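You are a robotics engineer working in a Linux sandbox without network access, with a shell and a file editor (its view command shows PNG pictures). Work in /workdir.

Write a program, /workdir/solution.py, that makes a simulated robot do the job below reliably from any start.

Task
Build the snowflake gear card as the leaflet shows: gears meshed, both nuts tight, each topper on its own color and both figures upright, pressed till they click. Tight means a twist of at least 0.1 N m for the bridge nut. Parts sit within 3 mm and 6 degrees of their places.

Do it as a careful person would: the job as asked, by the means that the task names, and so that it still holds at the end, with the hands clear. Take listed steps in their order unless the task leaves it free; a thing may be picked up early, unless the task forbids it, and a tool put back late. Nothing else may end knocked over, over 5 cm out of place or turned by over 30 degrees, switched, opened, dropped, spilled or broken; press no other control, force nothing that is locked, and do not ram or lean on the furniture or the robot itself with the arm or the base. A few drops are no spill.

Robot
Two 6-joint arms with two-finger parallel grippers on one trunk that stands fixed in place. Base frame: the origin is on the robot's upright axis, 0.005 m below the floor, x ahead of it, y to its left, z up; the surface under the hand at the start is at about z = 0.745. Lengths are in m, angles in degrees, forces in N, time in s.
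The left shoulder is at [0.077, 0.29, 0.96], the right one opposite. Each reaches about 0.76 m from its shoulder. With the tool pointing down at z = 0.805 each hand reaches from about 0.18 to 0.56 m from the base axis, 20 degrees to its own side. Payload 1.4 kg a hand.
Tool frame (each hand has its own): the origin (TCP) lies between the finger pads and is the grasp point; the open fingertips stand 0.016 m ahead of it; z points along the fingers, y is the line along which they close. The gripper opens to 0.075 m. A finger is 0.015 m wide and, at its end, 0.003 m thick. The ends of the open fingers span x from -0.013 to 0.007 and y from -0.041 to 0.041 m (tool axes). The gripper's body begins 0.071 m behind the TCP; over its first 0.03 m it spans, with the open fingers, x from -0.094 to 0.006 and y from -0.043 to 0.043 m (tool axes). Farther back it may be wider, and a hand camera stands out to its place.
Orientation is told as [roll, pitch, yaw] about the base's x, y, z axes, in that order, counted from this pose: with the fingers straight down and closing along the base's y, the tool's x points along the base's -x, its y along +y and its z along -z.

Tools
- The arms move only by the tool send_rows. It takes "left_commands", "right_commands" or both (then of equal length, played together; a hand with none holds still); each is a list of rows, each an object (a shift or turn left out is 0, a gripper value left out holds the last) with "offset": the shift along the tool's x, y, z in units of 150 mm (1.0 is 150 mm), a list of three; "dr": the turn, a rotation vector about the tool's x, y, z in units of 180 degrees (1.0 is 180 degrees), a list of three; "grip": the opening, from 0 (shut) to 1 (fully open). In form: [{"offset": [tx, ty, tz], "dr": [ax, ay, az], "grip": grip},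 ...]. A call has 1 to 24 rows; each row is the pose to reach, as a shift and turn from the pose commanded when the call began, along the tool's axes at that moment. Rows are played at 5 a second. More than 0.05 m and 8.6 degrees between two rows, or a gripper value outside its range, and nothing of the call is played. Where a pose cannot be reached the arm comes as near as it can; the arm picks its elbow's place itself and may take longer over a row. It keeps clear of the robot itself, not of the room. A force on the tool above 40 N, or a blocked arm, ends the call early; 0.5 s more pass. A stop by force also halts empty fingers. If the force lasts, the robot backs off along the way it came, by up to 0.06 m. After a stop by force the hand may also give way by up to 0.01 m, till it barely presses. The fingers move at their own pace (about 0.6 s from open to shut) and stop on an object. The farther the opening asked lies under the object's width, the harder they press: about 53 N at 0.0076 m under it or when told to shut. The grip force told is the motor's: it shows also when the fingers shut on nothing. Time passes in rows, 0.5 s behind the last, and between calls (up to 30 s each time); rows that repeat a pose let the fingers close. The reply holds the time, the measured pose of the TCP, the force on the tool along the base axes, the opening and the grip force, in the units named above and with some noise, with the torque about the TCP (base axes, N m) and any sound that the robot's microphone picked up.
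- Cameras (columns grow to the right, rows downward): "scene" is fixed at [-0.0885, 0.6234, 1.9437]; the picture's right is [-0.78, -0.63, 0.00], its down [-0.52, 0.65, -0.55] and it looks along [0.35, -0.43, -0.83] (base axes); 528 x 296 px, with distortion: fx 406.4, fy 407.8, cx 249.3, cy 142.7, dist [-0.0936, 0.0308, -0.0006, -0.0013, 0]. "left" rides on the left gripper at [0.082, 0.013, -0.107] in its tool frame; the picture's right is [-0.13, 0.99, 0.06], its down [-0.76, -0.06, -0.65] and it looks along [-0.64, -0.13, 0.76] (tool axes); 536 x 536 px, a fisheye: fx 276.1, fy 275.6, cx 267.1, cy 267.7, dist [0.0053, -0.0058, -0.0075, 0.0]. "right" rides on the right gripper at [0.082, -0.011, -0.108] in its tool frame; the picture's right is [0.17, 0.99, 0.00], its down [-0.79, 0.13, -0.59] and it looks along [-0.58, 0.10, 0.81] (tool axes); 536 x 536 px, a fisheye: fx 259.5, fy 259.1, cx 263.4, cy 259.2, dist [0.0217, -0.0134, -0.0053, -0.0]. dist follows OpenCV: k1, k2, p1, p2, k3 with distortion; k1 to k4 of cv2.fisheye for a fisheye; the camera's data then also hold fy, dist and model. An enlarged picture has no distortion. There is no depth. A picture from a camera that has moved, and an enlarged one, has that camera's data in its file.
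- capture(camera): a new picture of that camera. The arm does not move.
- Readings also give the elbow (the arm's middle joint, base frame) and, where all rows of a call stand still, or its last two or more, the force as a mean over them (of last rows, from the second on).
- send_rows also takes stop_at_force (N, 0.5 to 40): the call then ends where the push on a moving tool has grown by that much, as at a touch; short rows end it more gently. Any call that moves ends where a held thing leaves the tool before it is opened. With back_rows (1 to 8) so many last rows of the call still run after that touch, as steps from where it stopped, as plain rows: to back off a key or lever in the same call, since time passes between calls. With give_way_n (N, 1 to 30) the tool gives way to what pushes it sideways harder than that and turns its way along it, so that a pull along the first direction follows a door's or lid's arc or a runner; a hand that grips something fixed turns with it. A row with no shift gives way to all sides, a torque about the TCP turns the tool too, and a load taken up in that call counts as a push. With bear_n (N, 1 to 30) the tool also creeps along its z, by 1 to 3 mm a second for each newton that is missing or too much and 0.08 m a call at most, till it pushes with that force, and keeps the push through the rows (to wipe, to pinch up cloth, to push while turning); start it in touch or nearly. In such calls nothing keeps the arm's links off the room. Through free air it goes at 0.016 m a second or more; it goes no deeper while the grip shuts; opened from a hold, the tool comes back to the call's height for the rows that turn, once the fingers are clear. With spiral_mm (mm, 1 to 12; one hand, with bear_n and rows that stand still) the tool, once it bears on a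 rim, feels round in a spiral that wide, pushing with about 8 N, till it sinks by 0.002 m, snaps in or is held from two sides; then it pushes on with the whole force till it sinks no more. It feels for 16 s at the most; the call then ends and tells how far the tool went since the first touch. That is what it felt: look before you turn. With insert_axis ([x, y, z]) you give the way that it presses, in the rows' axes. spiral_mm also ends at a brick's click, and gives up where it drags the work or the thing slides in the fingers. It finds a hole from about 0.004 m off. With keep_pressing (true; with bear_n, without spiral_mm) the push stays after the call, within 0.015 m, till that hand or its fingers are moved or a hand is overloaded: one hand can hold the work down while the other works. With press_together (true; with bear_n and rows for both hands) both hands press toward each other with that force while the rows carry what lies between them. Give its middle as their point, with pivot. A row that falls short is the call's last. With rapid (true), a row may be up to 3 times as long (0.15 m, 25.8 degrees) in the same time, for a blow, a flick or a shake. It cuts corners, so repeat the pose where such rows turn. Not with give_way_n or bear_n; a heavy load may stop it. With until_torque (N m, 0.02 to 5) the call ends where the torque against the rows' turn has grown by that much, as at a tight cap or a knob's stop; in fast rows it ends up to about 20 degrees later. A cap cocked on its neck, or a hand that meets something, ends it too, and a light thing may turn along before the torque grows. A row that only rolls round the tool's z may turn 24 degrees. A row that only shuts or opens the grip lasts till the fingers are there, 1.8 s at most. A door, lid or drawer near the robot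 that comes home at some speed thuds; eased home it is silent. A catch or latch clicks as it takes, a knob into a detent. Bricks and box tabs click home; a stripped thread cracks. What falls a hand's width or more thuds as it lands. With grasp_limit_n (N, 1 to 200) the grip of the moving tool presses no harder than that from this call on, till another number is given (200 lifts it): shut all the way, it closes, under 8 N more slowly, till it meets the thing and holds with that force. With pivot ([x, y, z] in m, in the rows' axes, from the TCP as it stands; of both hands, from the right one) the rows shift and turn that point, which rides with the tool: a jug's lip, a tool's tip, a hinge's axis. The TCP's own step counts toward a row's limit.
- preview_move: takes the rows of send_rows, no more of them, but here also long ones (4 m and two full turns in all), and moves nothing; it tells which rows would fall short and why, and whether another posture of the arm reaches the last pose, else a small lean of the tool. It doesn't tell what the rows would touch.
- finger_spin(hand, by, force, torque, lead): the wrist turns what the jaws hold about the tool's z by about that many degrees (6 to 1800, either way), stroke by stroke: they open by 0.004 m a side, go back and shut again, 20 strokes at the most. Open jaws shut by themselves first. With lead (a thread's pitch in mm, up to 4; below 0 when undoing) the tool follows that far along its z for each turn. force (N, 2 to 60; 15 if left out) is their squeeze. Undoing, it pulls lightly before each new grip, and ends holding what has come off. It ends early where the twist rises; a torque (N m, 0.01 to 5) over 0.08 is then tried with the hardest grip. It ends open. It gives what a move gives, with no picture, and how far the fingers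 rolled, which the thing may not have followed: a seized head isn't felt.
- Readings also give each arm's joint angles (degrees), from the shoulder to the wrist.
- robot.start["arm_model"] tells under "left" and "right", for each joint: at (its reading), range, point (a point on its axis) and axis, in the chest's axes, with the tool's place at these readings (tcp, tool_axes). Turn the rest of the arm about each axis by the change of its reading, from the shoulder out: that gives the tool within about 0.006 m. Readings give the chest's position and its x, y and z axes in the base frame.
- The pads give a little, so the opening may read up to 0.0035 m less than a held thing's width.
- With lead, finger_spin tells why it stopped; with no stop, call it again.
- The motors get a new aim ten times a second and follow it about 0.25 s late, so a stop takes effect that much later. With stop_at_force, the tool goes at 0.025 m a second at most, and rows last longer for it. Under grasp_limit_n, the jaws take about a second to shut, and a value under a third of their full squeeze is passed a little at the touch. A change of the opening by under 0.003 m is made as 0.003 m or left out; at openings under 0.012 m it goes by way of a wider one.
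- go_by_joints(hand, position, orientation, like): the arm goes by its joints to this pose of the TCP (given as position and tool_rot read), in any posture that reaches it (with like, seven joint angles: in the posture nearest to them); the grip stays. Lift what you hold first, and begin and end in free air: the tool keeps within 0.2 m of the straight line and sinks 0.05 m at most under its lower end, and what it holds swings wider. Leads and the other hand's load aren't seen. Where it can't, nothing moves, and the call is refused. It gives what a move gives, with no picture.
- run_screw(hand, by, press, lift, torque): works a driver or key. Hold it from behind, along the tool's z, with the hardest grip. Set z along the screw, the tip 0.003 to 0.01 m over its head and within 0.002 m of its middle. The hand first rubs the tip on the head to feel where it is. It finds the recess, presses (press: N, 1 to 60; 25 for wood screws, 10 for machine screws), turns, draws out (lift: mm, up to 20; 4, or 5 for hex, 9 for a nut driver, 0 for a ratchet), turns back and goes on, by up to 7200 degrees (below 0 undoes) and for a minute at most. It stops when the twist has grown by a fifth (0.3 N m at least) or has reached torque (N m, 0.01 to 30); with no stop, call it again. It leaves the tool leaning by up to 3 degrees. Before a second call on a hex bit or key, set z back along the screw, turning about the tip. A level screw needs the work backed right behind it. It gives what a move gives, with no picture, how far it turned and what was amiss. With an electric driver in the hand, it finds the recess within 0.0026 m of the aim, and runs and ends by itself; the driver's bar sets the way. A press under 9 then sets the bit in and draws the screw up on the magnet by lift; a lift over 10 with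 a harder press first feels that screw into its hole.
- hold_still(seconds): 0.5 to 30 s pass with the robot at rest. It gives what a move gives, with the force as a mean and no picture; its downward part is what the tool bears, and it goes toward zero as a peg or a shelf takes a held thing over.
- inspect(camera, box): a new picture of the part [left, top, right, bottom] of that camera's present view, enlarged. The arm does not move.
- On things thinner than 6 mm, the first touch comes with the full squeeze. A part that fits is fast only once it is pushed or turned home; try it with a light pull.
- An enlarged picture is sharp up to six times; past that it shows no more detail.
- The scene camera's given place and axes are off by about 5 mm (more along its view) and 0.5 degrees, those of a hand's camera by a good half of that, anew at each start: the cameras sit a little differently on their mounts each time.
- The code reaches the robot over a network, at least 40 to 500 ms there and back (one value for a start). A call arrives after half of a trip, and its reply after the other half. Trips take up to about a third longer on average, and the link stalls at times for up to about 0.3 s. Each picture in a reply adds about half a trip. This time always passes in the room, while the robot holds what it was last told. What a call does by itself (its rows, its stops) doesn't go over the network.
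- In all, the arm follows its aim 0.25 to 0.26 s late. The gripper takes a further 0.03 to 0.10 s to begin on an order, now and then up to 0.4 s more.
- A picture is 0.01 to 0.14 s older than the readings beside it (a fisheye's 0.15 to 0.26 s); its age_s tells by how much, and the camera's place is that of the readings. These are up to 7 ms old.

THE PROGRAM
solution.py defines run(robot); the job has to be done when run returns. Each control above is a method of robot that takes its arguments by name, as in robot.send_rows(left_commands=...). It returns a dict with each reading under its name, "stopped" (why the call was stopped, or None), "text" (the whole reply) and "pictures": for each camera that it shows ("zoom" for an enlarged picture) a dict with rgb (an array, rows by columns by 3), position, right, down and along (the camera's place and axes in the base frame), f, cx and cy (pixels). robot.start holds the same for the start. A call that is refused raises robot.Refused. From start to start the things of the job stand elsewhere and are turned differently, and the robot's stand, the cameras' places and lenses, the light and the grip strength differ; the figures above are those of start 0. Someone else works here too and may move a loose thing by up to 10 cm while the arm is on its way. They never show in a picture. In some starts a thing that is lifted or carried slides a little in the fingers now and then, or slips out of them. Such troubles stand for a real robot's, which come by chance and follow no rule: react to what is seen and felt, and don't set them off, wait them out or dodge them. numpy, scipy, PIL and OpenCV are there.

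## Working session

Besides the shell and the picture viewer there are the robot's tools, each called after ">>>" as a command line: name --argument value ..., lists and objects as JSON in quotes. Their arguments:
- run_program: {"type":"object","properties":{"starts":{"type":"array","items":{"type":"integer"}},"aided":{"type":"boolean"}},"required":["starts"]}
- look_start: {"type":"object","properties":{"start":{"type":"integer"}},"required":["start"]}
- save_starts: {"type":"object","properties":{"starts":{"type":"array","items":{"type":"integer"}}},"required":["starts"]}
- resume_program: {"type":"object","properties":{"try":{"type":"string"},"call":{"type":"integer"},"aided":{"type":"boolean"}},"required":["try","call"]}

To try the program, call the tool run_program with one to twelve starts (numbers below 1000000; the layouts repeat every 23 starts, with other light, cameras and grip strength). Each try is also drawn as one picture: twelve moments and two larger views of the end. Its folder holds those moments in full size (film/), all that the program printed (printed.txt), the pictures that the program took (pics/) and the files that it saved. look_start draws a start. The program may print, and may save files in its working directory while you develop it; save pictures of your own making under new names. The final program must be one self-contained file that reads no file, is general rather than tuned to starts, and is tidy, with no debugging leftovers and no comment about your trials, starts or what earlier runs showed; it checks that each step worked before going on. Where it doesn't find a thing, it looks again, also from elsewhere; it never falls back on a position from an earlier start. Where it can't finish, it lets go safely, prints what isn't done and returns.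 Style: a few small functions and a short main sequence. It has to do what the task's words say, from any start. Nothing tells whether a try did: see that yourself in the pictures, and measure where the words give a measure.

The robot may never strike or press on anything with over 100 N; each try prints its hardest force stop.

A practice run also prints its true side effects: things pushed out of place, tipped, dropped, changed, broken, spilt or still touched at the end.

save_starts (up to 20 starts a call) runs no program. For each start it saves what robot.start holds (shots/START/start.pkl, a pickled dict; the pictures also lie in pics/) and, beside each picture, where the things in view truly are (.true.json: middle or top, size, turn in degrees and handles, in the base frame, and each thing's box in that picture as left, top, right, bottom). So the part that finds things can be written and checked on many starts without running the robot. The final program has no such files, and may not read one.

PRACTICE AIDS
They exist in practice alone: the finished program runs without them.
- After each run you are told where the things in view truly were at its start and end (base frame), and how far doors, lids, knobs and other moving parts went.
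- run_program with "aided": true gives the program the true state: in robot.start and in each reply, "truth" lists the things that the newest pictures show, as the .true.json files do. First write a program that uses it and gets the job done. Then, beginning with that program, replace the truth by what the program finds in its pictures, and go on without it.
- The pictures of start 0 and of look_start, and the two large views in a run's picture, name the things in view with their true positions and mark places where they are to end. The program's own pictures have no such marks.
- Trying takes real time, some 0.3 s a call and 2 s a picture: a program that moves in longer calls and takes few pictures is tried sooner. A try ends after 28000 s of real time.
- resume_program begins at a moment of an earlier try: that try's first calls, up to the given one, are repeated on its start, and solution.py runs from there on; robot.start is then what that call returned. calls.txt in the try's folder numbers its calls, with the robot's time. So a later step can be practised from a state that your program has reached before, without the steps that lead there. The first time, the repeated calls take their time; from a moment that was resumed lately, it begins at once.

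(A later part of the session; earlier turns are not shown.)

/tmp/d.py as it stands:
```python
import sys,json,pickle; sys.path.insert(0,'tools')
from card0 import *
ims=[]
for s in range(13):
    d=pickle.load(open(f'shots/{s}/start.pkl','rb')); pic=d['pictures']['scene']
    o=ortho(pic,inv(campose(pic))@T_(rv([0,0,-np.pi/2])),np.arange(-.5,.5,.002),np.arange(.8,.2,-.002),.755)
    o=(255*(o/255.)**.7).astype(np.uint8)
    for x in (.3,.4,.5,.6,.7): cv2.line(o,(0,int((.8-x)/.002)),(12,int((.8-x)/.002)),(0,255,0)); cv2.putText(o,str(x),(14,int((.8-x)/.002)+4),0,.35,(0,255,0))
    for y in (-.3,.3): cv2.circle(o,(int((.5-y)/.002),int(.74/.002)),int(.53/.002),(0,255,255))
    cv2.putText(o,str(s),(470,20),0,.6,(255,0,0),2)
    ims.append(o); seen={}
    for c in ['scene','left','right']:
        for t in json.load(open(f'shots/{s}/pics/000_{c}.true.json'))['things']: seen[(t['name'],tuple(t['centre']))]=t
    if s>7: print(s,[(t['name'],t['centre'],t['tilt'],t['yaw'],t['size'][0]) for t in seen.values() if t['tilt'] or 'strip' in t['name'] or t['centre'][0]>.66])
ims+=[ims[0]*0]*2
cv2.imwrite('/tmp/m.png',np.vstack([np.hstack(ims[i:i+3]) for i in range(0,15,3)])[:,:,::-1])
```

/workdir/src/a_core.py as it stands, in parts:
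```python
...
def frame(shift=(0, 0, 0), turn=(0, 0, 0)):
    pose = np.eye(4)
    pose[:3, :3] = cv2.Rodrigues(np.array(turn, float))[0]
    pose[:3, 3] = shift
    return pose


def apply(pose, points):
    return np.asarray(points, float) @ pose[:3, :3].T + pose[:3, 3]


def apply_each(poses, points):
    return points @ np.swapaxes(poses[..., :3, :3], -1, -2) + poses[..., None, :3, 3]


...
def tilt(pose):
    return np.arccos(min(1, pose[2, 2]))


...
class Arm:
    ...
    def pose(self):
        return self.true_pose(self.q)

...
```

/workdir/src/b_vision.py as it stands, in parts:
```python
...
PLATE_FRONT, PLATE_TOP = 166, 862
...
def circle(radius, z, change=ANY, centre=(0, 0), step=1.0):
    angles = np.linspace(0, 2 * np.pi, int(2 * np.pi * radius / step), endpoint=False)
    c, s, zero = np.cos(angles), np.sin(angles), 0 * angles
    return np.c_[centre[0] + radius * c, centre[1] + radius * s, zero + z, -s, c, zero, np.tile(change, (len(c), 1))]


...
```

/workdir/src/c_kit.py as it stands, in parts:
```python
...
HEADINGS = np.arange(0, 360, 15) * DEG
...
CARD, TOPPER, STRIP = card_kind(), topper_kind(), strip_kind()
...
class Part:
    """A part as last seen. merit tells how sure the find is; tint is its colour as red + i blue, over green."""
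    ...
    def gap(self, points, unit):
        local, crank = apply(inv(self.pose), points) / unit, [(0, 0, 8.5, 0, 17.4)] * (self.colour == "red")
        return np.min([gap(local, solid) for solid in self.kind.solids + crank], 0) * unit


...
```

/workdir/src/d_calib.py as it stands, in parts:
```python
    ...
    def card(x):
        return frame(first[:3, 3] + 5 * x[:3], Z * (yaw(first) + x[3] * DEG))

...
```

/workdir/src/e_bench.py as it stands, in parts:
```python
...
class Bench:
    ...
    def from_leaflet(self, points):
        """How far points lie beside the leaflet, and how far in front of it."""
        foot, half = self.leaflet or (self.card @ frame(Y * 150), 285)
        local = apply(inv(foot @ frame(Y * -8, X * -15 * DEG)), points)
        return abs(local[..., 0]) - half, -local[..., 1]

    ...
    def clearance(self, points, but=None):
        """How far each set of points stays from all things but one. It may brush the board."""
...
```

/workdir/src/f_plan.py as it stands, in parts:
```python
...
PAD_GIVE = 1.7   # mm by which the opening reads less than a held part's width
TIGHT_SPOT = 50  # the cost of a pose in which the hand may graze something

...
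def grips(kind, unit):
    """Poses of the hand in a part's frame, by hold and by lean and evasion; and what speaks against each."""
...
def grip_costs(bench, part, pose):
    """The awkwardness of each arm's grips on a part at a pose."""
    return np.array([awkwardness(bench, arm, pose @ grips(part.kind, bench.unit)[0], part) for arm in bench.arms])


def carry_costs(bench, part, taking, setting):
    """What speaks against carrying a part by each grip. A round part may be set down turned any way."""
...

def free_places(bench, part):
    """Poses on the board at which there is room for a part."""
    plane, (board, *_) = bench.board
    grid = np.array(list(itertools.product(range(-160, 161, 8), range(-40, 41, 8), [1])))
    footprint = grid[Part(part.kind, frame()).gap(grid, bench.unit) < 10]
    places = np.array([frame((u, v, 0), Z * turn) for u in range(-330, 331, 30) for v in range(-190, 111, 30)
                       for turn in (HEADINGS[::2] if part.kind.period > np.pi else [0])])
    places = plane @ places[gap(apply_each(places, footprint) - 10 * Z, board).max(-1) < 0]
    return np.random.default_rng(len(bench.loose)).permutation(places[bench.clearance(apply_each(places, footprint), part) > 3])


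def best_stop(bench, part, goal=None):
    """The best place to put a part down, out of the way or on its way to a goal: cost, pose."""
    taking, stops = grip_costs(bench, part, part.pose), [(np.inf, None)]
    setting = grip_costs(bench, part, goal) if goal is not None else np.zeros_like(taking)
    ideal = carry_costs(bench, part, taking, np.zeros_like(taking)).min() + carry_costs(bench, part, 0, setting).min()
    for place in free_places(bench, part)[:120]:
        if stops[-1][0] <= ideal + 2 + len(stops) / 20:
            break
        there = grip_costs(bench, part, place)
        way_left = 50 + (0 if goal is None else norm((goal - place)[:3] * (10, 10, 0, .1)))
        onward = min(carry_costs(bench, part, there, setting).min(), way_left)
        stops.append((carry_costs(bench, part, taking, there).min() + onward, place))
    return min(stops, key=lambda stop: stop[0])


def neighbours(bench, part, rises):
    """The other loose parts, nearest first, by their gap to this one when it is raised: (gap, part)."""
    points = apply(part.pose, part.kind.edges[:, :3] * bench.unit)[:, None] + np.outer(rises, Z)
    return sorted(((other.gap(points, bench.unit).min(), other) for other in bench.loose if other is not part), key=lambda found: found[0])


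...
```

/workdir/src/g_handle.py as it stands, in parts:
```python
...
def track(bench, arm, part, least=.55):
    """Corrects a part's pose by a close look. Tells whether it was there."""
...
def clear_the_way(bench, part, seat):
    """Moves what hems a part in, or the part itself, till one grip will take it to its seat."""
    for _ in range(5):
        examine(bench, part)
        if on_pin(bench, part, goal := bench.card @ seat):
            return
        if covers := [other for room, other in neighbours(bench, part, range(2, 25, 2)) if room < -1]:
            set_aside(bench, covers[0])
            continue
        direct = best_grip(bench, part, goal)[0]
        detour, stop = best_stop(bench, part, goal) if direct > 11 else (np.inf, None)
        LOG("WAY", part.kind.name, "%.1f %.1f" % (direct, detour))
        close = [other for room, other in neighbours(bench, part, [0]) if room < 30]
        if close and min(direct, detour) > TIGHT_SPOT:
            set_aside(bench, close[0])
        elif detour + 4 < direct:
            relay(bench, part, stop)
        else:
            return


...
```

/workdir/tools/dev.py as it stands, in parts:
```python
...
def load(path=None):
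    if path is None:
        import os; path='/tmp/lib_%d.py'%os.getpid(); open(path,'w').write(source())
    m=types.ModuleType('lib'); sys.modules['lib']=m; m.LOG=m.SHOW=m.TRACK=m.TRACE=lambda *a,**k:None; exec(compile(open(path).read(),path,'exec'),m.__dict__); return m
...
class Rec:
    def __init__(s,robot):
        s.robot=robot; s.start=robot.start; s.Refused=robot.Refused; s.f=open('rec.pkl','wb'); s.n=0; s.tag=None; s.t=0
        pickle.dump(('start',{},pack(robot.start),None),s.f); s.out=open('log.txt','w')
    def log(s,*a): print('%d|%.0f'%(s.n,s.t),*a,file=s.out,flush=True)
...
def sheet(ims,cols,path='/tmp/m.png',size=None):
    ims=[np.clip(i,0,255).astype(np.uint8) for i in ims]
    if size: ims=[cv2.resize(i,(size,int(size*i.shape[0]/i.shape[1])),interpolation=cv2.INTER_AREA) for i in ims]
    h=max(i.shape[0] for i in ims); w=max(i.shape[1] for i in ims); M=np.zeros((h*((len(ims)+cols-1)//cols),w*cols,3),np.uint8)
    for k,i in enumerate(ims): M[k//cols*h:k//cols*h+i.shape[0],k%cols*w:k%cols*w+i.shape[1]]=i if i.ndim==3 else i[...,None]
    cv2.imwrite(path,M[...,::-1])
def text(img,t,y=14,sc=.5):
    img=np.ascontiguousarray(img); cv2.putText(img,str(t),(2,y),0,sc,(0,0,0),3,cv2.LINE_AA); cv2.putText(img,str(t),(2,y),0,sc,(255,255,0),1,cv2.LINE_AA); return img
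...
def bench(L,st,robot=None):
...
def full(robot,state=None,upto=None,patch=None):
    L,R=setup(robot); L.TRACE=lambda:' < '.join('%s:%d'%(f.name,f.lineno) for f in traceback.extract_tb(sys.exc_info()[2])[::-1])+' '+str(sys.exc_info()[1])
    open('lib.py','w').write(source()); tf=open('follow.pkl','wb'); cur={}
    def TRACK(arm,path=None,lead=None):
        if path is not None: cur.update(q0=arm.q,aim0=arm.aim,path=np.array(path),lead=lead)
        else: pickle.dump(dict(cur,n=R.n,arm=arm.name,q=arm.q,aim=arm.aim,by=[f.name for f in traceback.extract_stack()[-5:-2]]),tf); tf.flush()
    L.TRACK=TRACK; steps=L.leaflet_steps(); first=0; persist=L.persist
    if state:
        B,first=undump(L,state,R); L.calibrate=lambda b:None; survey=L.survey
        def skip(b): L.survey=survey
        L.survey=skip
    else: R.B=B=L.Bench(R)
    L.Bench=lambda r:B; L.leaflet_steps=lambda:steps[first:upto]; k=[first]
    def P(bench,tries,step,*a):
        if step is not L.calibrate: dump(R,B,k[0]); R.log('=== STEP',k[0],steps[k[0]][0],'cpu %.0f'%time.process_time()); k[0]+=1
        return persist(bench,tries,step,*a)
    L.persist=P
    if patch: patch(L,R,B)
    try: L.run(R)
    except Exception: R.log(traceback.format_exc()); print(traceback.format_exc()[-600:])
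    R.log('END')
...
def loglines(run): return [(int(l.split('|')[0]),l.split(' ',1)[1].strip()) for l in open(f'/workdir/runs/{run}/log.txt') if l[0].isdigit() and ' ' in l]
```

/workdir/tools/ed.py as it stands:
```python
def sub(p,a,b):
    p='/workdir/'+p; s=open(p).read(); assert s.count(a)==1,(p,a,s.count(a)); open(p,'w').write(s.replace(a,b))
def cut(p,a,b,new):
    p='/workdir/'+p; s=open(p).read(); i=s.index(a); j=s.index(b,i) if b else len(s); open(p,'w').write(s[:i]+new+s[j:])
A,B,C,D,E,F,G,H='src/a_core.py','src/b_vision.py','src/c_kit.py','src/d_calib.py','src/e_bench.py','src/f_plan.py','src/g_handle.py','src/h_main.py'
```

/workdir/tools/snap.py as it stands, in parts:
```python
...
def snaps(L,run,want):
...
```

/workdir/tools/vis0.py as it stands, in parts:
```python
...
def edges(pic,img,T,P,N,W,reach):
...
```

```bash
cd /workdir && cat > /tmp/p3.py <<'E'
import sys; sys.path.insert(0,'/workdir/tools')
from dev import *
L=load(); from lib import *
for st in map(int,sys.argv[1:]):
    B=bench(L,st); u=B.unit
    for n,k in enumerate(GEARS): B.add(next(p for p in B.loose if p.kind is k),frame(np.array([*PINS[n],0])*u))
    for s in STUDS: B.add(next(p for p in B.loose if p.kind is SPACER),frame(np.array([*s,0])*u))
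    p=next(p for p in B.loose if p.kind is STRIP); goal=B.card@frame(np.array([0,20.2,9.3])*u)
    print(st,'strip',p.pose[:3,3],yaw(p.pose)/DEG,tilt(p.pose)/DEG,'board',B.board[0][2,3])
    def show(t,s):
        c=carry_costs(B,p,t,s); i=np.unravel_index(c.argmin(),c.shape); print('   %.1f'%c.min(),'LR'[i[0]],STRIP.holds[i[1],[0,3]],round(LEANS[i[2]//4]/DEG),EVASIONS[i[2]%4],'own %.1f take %.1f set %.1f'%(grips(STRIP,u)[1][i[1:]],t[i],s[i]))
    t,s=grip_costs(B,p,p.pose),grip_costs(B,p,goal); z=np.zeros_like(t); show(t,z); show(z,s); show(t,s)
    d,stop=best_stop(B,p,goal); m=grip_costs(B,p,stop); print('  stop',stop[:3,3],yaw(stop)/DEG); show(t,m); show(m,s)
E
python /tmp/p3.py 3 7 > /tmp/o1 & python /tmp/p3.py 11 10; wait; cat /tmp/o1
```

```text
11 strip [221.63 -36.4  766.43] 81.1394767453713 0.41782775980499803 board 755.6218349238146
   14.3 R [50.  0.] 0 (0, 0) own 7.4 take 6.9 set 0.0
   3.2 L [0. 0.] 10 (0, 0) own 0.0 take 0.0 set 3.2
   inf L [-60.   0.] -45 (0, 0) own 42.6 take inf set inf
  stop [442.63 344.08 755.62] 173.39977041787276
   35.0 L [60.    3.14] 40 (2.5, 0) own 22.8 take 9.3 set 3.0
   8.9 L [-10.     3.14] 5 (2.5, 0) own 4.3 take 2.3 set 2.3
10 strip [327.82 -61.67 751.93] 89.81451515544752 18.723103926057192 board 747.8926577806968
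   3.7 R [-10.   0.] 10 (0, 0) own 0.2 take 3.5 set 0.0
   16.5 R [20.    3.14] 40 (0, 0) own 11.0 take 0.0 set 5.5
   22.2 R [20.  0.] -20 (2.5, 0) own 14.8 take 2.6 set 4.8
  stop [494.2  188.41 747.89] -146.8679010704354
   7.9 L [0.   3.14] 10 (2.5, 0) own 3.8 take 1.7 set 2.4
   21.5 R [20.    3.14] 40 (2.5, 0) own 14.8 take 3.4 set 3.3
3 strip [391.29  -7.04 762.74] 97.82361767955327 0.2635973651727375 board 751.22695732284
   0.5 L [0.   3.14] 10 (0, 0) own 0.0 take 0.5 set 0.0
   17.6 L [-40.   0.] 35 (0, 0) own 10.9 take 0.0 set 6.7
   inf L [-60.   0.] -45 (0, 0) own 42.6 take inf set inf
  stop [454.92 209.06 751.23] 36.08448751836913
   18.1 R [-30.   0.] 35 (2.5, 0) own 12.9 take 1.0 set 4.2
   22.9 L [-40.   0.] 35 (2.5, 0) own 14.7 take 3.5 set 4.6
7 strip [ 404.57 -226.63  759.78] -3.204032188926441 3.1843908540780728 board 751.4112896094833
   0.2 R [0. 0.] 10 (0, 0) own 0.0 take 0.2 set 0.0
   5.9 L [-10.   0.] 20 (0, 0) own 1.4 take 0.0 set 4.6
   37.5 L [-60.     3.14] -25 (0, 0) own 22.6 take 11.6 set 3.3
  stop [433.3  279.43 751.41] 28.118485859149146
   34.0 R [-40.   0.] 45 (2.5, 0) own 21.4 take 5.2 set 7.5
   10.1 L [-10.   0.] 20 (2.5, 0) own 5.1 take 2.6 set 2.4
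```

```bash
cd /workdir && cat > /tmp/e4.py <<'E'
import sys; sys.path.insert(0,'/workdir/tools')
from ed import *
cut(F,"def best_stop(","def neighbours",'''def best_stop(bench, part, goal=None):
    """The best place to put a part down, out of the way or as the first of one or two stops before a goal: cost, pose."""
    def leg(taking, setting):
        return carry_costs(bench, part, taking, setting).min()

    places, here = free_places(bench, part)[:120 if part.kind is STRIP else 60], grip_costs(bench, part, part.pose)
    stops = [grip_costs(bench, part, place) for place in places]
    costs = np.array([leg(here, stop) + STOP_COST for stop in stops])
    if goal is not None:
        there = grip_costs(bench, part, goal)
        last = np.array([leg(stop, there) for stop in stops])
        costs += [min(direct, *(leg(stop, stops[n]) + STOP_COST + last[n] for n in last.argsort()[:20]))
                  for stop, direct in zip(stops, last)]
    return min([(np.inf, None), *zip(costs, places)], key=lambda stop: stop[0])


''')
sub(F,"TIGHT_SPOT = 50 ","STOP_COST = 4    # the cost of putting a part down and taking it anew\nTIGHT_SPOT = 70 ")
sub(G,"elif detour + 4 < direct:","elif detour < direct:")
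E
python /tmp/e4.py; sed -i 's/print(.  stop.,/print("  stop",d,/' /tmp/p3.py; python /tmp/p3.py 3 7 > /tmp/o1 & time python /tmp/p3.py 11 10 | grep -A2 stop; wait; cat /tmp/o1 | grep -A2 stop
```

```text
  stop 47.86632472892812 [442.63 344.08 755.62] 173.39977041787276
   35.0 L [60.    3.14] 40 (2.5, 0) own 22.8 take 9.3 set 3.0
   8.9 L [-10.     3.14] 5 (2.5, 0) own 4.3 take 2.3 set 2.3
--
  stop 33.35954300338135 [494.2  188.41 747.89] -146.8679010704354
   7.9 L [0.   3.14] 10 (2.5, 0) own 3.8 take 1.7 set 2.4
   21.5 R [20.    3.14] 40 (2.5, 0) own 14.8 take 3.4 set 3.3
  stop 45.00061392206921 [454.92 209.06 751.23] 36.08448751836913
   18.1 R [-30.   0.] 35 (2.5, 0) own 12.9 take 1.0 set 4.2
   22.9 L [-40.   0.] 35 (2.5, 0) own 14.7 take 3.5 set 4.6
--
  stop 48.15182222605372 [433.3  279.43 751.41] 28.118485859149146
   34.0 R [-40.   0.] 45 (2.5, 0) own 21.4 take 5.2 set 7.5
   10.1 L [-10.   0.] 20 (2.5, 0) own 5.1 take 2.6 set 2.4
real	0m21.109s
user	0m38.913s
sys	0m0.414s
```

```bash
cd /workdir && cat > /tmp/p4.py <<'E'
import sys; sys.path.insert(0,'/workdir/tools')
from dev import *
L=load(); from lib import *
ims=[]
for st in map(int,sys.argv[1:]):
    B=bench(L,st); u=B.unit
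    for n,k in enumerate(GEARS): B.add(next(p for p in B.loose if p.kind is k),frame(np.array([*PINS[n],0])*u))
    for s in STUDS: B.add(next(p for p in B.loose if p.kind is SPACER),frame(np.array([*s,0])*u))
    p=next(p for p in B.loose if p.kind is STRIP); F=free_places(B,p)
    ys,xs=np.meshgrid(np.arange(450,-450,-1),np.arange(780,130,-1)); P=np.stack([xs,ys,0*xs+B.board[0][2,3]],-1).astype(float); im=np.full(xs.shape+(3,),200,np.uint8)
    for k,s in enumerate(B.board[1]): im[gap(apply(inv(B.board[0]),P)-2*Z,s)<0]=(120,90,70) if k==0 else (60,40,20)
    px=lambda q:np.int32(np.c_[450-q[:,1],780-q[:,0]])
    for q in [Part(CARD,B.card),*B.loose]:
        for c in px(apply(q.pose,q.kind.edges[:,:3]*u)): cv2.circle(im,tuple(c.tolist()),1,(255,255,255),-1)
    for f in F[:120]: cv2.polylines(im,[px(apply(f,np.array([[-108,0,0],[108,0,0]])*u))],False,(0,200,0))
    im[xs<166]=30; ims.append(text(im,f'{st} {len(F)}',20,.7))
sheet(ims,2,size=700)
E
python /tmp/p4.py 3 7 10 11
```

```text
(no output)
```

View /tmp/m.png

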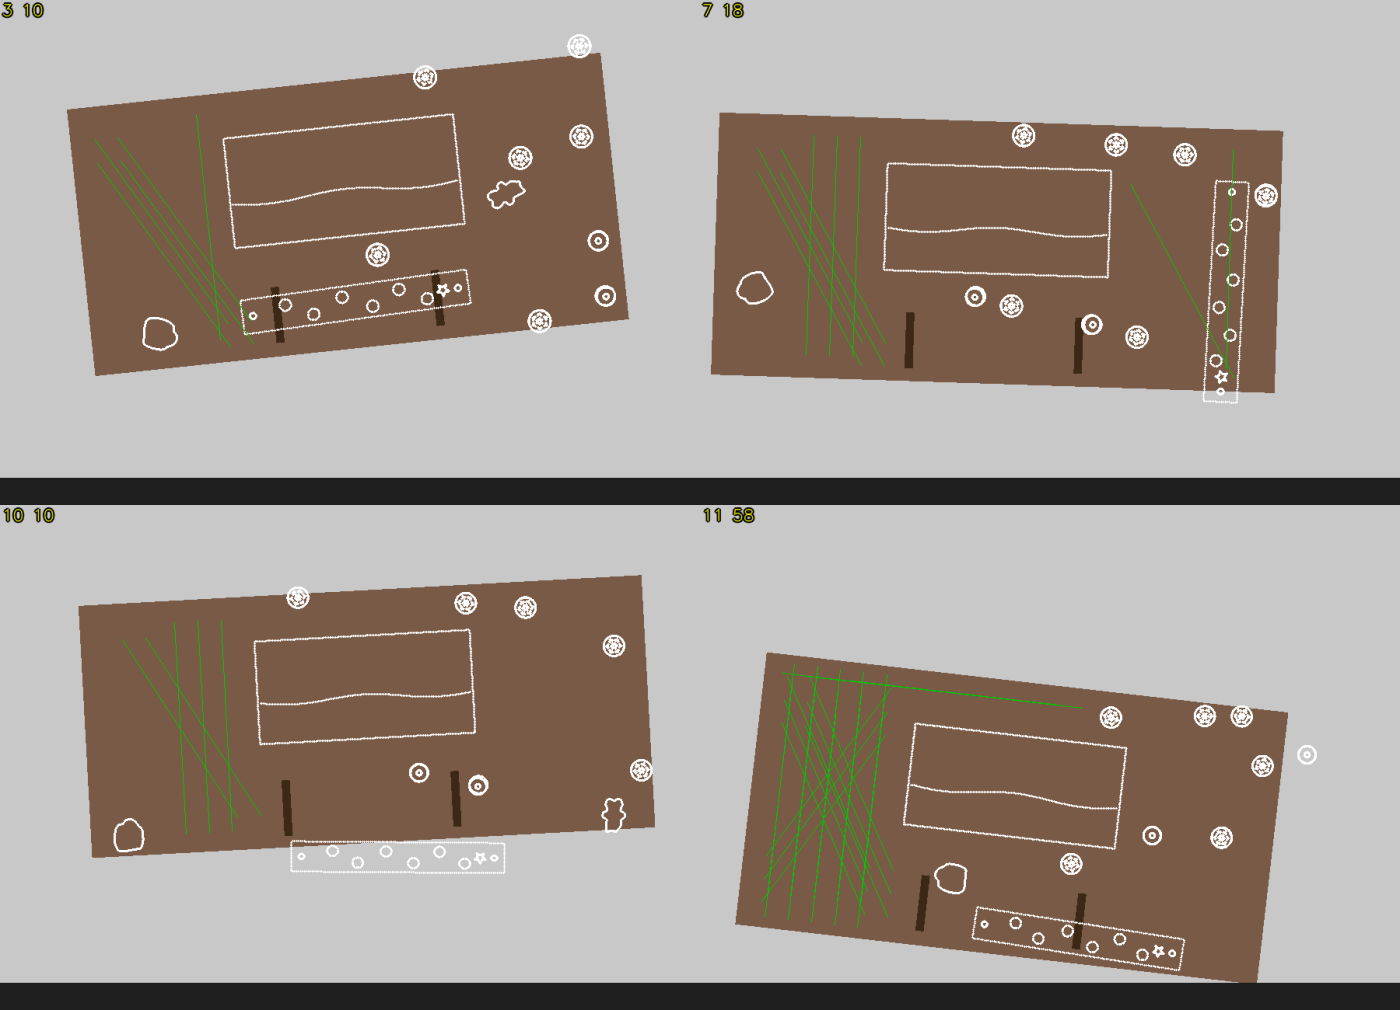

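```bash
cd /workdir && python - <<'E'
import sys; sys.path.insert(0,'/workdir/tools')
from dev import *
ims=[]
for st in range(12):
    f=sorted(glob.glob(f'runs/032_start{st}/film/*'))
    f=[x for x in f if x.endswith('png')]
    ims.append(text(cv2.imread(f[11])[...,::-1],st))
print(f); sheet(ims,3)
E
```

```text
['runs/032_start11/film/00_0s.png', 'runs/032_start11/film/01_61s.png', 'runs/032_start11/film/02_116s.png', 'runs/032_start11/film/03_187s.png', 'runs/032_start11/film/04_325s.png', 'runs/032_start11/film/05_504s.png', 'runs/032_start11/film/06_775s.png', 'runs/032_start11/film/07_962s.png', 'runs/032_start11/film/08_1195s.png', 'runs/032_start11/film/09_1472s.png', 'runs/032_start11/film/10_1816s.png', 'runs/032_start11/film/11_2218s.png']
```

View /tmp/m.png

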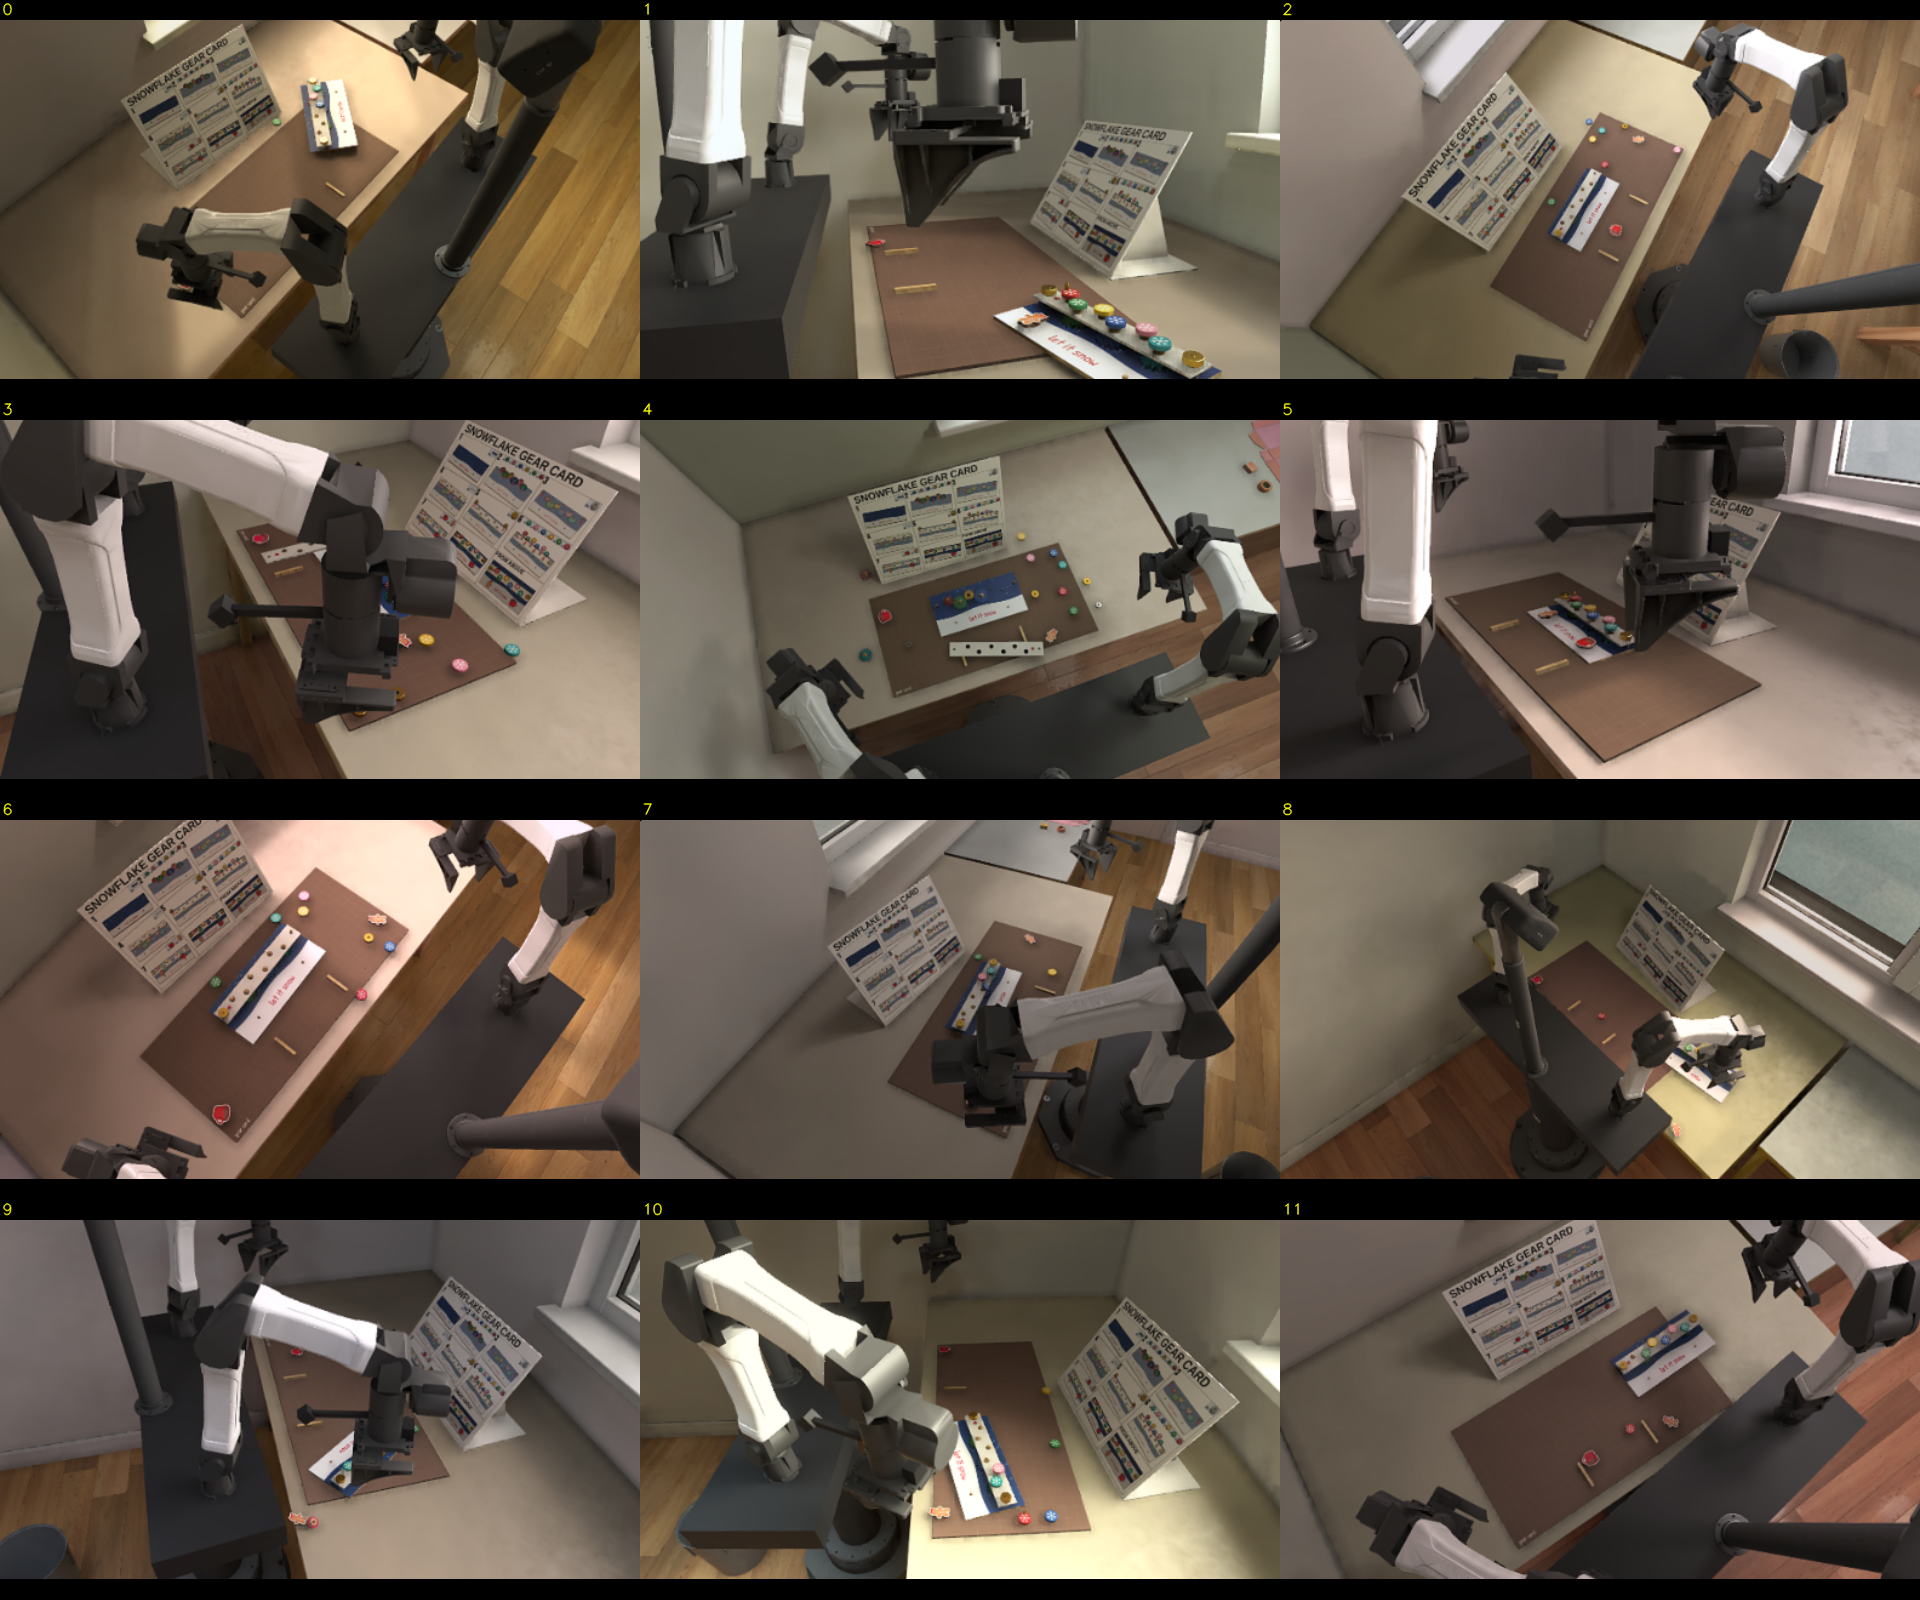

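```bash
cd /workdir && cat > /tmp/e5.py <<'E'
import sys; sys.path.insert(0,'/workdir/tools')
from ed import *
cut(F,"def free_places(","def best_stop",'''def free_places(bench, part):
    """Poses at which there is room for a part, its middle well on the board."""
    plane, (board, *_) = bench.board
    grid = np.array(list(itertools.product(range(-160, 161, 8), range(-40, 41, 8), [1])))
    places = plane @ [frame((u, v, 0), Z * turn) for u in range(-330, 331, 30) for v in range(-190, 111, 30)
                      if gap(np.array([u, v, 0]), (*board[:3], -99, 99, *board[5:])) < -35
                      for turn in (HEADINGS[u // 30 % 2::2] if part.kind.period > np.pi else [0])]
    footprints = apply_each(places, grid[Part(part.kind, frame()).gap(grid, bench.unit) < 10])
    free = (bench.clearance(footprints, part) > 3) & (bench.from_leaflet(footprints)[1].min(1) > 10)
    return np.random.default_rng(len(bench.loose)).permutation(places[free & (footprints[..., 0].min(1) > PLATE_FRONT + 10)])


''')
sub(F,"[:120 if part.kind is STRIP else 60]","[:150 if part.kind is STRIP else 60]")
E
python /tmp/e5.py;  python /tmp/p3.py 3 7 2 > /tmp/o1 & time python /tmp/p3.py 11 10 6 | grep -B1 -A2 stop; wait; cat /tmp/o1 | grep -B1 -A2 stop
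```

```text
   inf L [-60.   0.] -45 (0, 0) own 42.6 take inf set inf
  stop 26.41289422993673 [ 403.47 -255.39  755.62] -96.60022958212723
   14.8 R [50.  0.] 0 (0, 0) own 7.4 take 6.9 set 0.5
   7.6 R [40.    3.14] 10 (0, 0) own 4.0 take 0.5 set 3.1
--
   22.2 R [20.  0.] -20 (2.5, 0) own 14.8 take 2.6 set 4.8
  stop 32.5776697449944 [ 398.97 -267.47  747.89] 3.1320989295645814
   6.7 R [-40.   0.] 10 (0, 0) own 4.0 take 2.0 set 0.7
   21.9 R [20.  0.] -20 (2.5, 0) own 14.8 take 2.4 set 4.8
--
   17.2 L [-30.   0.] 35 (0, 0) own 9.2 take 0.7 set 7.3
  stop 32.32487241783126 [514.22 256.01 755.61] 3.6532072615685234
   7.1 L [0. 0.] 10 (2.5, 0) own 3.8 take 0.5 set 2.9
   21.2 L [-30.   0.] 35 (2.5, 0) own 12.9 take 2.9 set 5.4
   inf L [-60.   0.] -45 (0, 0) own 42.6 take inf set inf
  stop 29.05693600533277 [415.55 295.37 751.23] -83.91551248163086
   5.6 L [-40.     3.14] 15 (0, 0) own 4.3 take 0.6 set 0.7
   19.4 L [-40.   0.] 35 (0, 0) own 10.9 take 1.8 set 6.7
--
   37.5 L [-60.     3.14] -25 (0, 0) own 22.6 take 11.6 set 3.3
  stop 21.834741398169285 [ 328.57 -167.37  751.41] -61.881514140850854
   7.1 R [0. 0.] 10 (2.5, 0) own 3.8 take 0.3 set 3.1
   10.8 L [-10.   0.] 20 (2.5, 0) own 5.1 take 3.3 set 2.4
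--
   17.3 R [30.  0.] -15 (0, 0) own 9.2 take 0.9 set 7.2
  stop 30.40696017293258 [ 480.15 -263.24  759.94] -176.79967044696406
   6.4 R [0.   3.14] 10 (2.5, 0) own 3.8 take 0.6 set 2.0
   20.1 R [30.    3.14] 35 (2.5, 0) own 12.9 take 2.1 set 5.0
real	2m22.953s
user	4m42.651s
sys	0m0.655s
```

```bash
cd /workdir && cat > /tmp/e6.py <<'E'
import sys; sys.path.insert(0,'/workdir/tools')
from ed import *
cut(F,"    places, here = free_places(bench, part)[:150","    return min([(np.inf",'''    here = grip_costs(bench, part, part.pose)
    ideal = np.zeros_like(here)
    there = ideal if goal is None else grip_costs(bench, part, goal)
    if goal is not None and leg(here, there) <= leg(here, ideal) + leg(ideal, there) + 2 * STOP_COST:
        return np.inf, None
    places = free_places(bench, part)[:150 if part.kind is STRIP else 60]
    stops = [grip_costs(bench, part, place) for place in places]
    costs = np.array([leg(here, stop) + STOP_COST for stop in stops])
    last = np.array([leg(stop, there) for stop in stops])
    costs += [min(direct, *(leg(stop, stops[n]) + STOP_COST + last[n] for n in last.argsort()[:20]))
              for stop, direct in zip(stops, last)]
''')
sub(G,"best_stop(bench, part, goal) if direct > 11 else (np.inf, None)","best_stop(bench, part, goal)")
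sub('tools/dev.py',"            s.n+=1\n            try: r=","            s.n+=1\n            if time.time()-s.t0>6300: s.log('TIME CAP'); raise SystemExit\n            try: r=")
sub('tools/dev.py',"s.tag=None; s.t=0","s.tag=None; s.t=0; s.t0=time.time()")
sub('tools/dev.py',"    except Exception: R.log(traceback","    except SystemExit: print('time cap')\n    except Exception: R.log(traceback")
E
python /tmp/e6.py; (python tools/mock.py .05 4 8 > /tmp/o1 2>&1 &  python tools/mock.py .03 11 > /tmp/o2 2>&1; wait); cut -c1-300 /tmp/o1 /tmp/o2; cat solution.py
```

```text
The card is built.
4 {'t': 1558.100000000151, 'n': 595, 'h': 7.0, 'tw': 0, 'w': np.float64(41.493308036081054)} ['the part does not sit ri', 'the part is not in the h', 'the part is not where it', 'a held thing left', 'a held thing left', 'the part is not where it', 'the part is not in the h', 'a held thing left', 'th
The card is built.
8 {'t': 1391.7000000001176, 'n': 547, 'h': 7.0, 'tw': 0, 'w': np.float64(41.80155392405207)} ['the part is not where it', 'the card is not to be se', 'the part is not where it', 'the part is not where it', 'the part is not where it', 'the part is not in the h', 'the part is not in the h', 'a held th
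Stopped: the gingerbread man is nowhere to be seen. Not done: gingerbread man, mug.
11 {'t': 1072.30000000006, 'n': 433, 'h': 7.0, 'tw': 0, 'w': np.float64(24.228165138118452)} ['the part is not in the h', 'the part is not where it']
import sys; sys.path.insert(0,'/workdir/tools')
from dev import *
def run(robot): full(robot)
```

```bash
cd /workdir && cat > /tmp/t2.py <<'E'
import sys; sys.path.insert(0,'/workdir/tools')
from snap import *
L=load(); from lib import *
for run in sys.argv[1:]:
    old={n:float(l.split()[1]) for n,l in loglines(run) if l.startswith('track')}; o=[]; L.LOG=lambda *a:o.append(a); res=[]; t=time.time(); k=0
    for s,B,arm,part in snaps(L,run,lambda s:s['what']=='track' and s['n']<730):
        track(B,arm,part,.33); sh=float(o[-1][0].split()[1]); d=norm((part.pose-s['after'])[:3,3]); k+=1
        if d>.5 or sh<.6: res.append('%d %s %s %.2f>%.2f d%.1f'%(s['n'],part.kind.name,s['by'],old[s['n']],sh,d))
    print(run,'%.2fs'%((time.time()-t)/k),res)
E
(python /tmp/t2.py 032_start{2,7,0} >/tmp/o1 2>&1 & python /tmp/t2.py 032_start{8,11,6} > /tmp/o2 2>&1; wait); cat /tmp/o1 /tmp/o2
```

```text
032_start2 0.17s ['304 nut sight 0.24>0.86 d8.8', '333 nut let_go 0.15>0.15 d0.0', '347 nut sight 0.27>0.27 d0.0']
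032_start7 0.23s ['260 spacer look 0.50>0.50 d0.0', '263 spacer look 0.51>0.51 d0.0', '266 spacer look 0.50>0.50 d0.0']
032_start0 0.16s []
032_start8 0.18s ['258 spacer look 0.49>0.49 d0.0', '261 spacer look 0.50>0.50 d0.0', '264 spacer look 0.49>0.49 d0.0', '274 spacer look 0.59>0.59 d0.0', '551 nut look 0.44>0.44 d0.0', '554 nut look 0.48>0.48 d0.0', '557 nut look 0.45>0.45 d0.0', '562 nut look 0.43>0.43 d0.0']
032_start11 0.15s ['265 spacer look 0.48>0.48 d0.0', '268 spacer look 0.48>0.48 d0.0', '271 spacer look 0.47>0.47 d0.0', '285 spacer sight 0.48>1.00 d0.7', '349 spacer sight 0.98>0.98 d1.2', '354 spacer look 0.20>1.00 d1.2', '356 spacer look 0.51>0.51 d0.0', '412 strip look 0.54>0.54 d0.0', '415 strip look 0.58>0.58 d0.0']
032_start6 0.30s []
```

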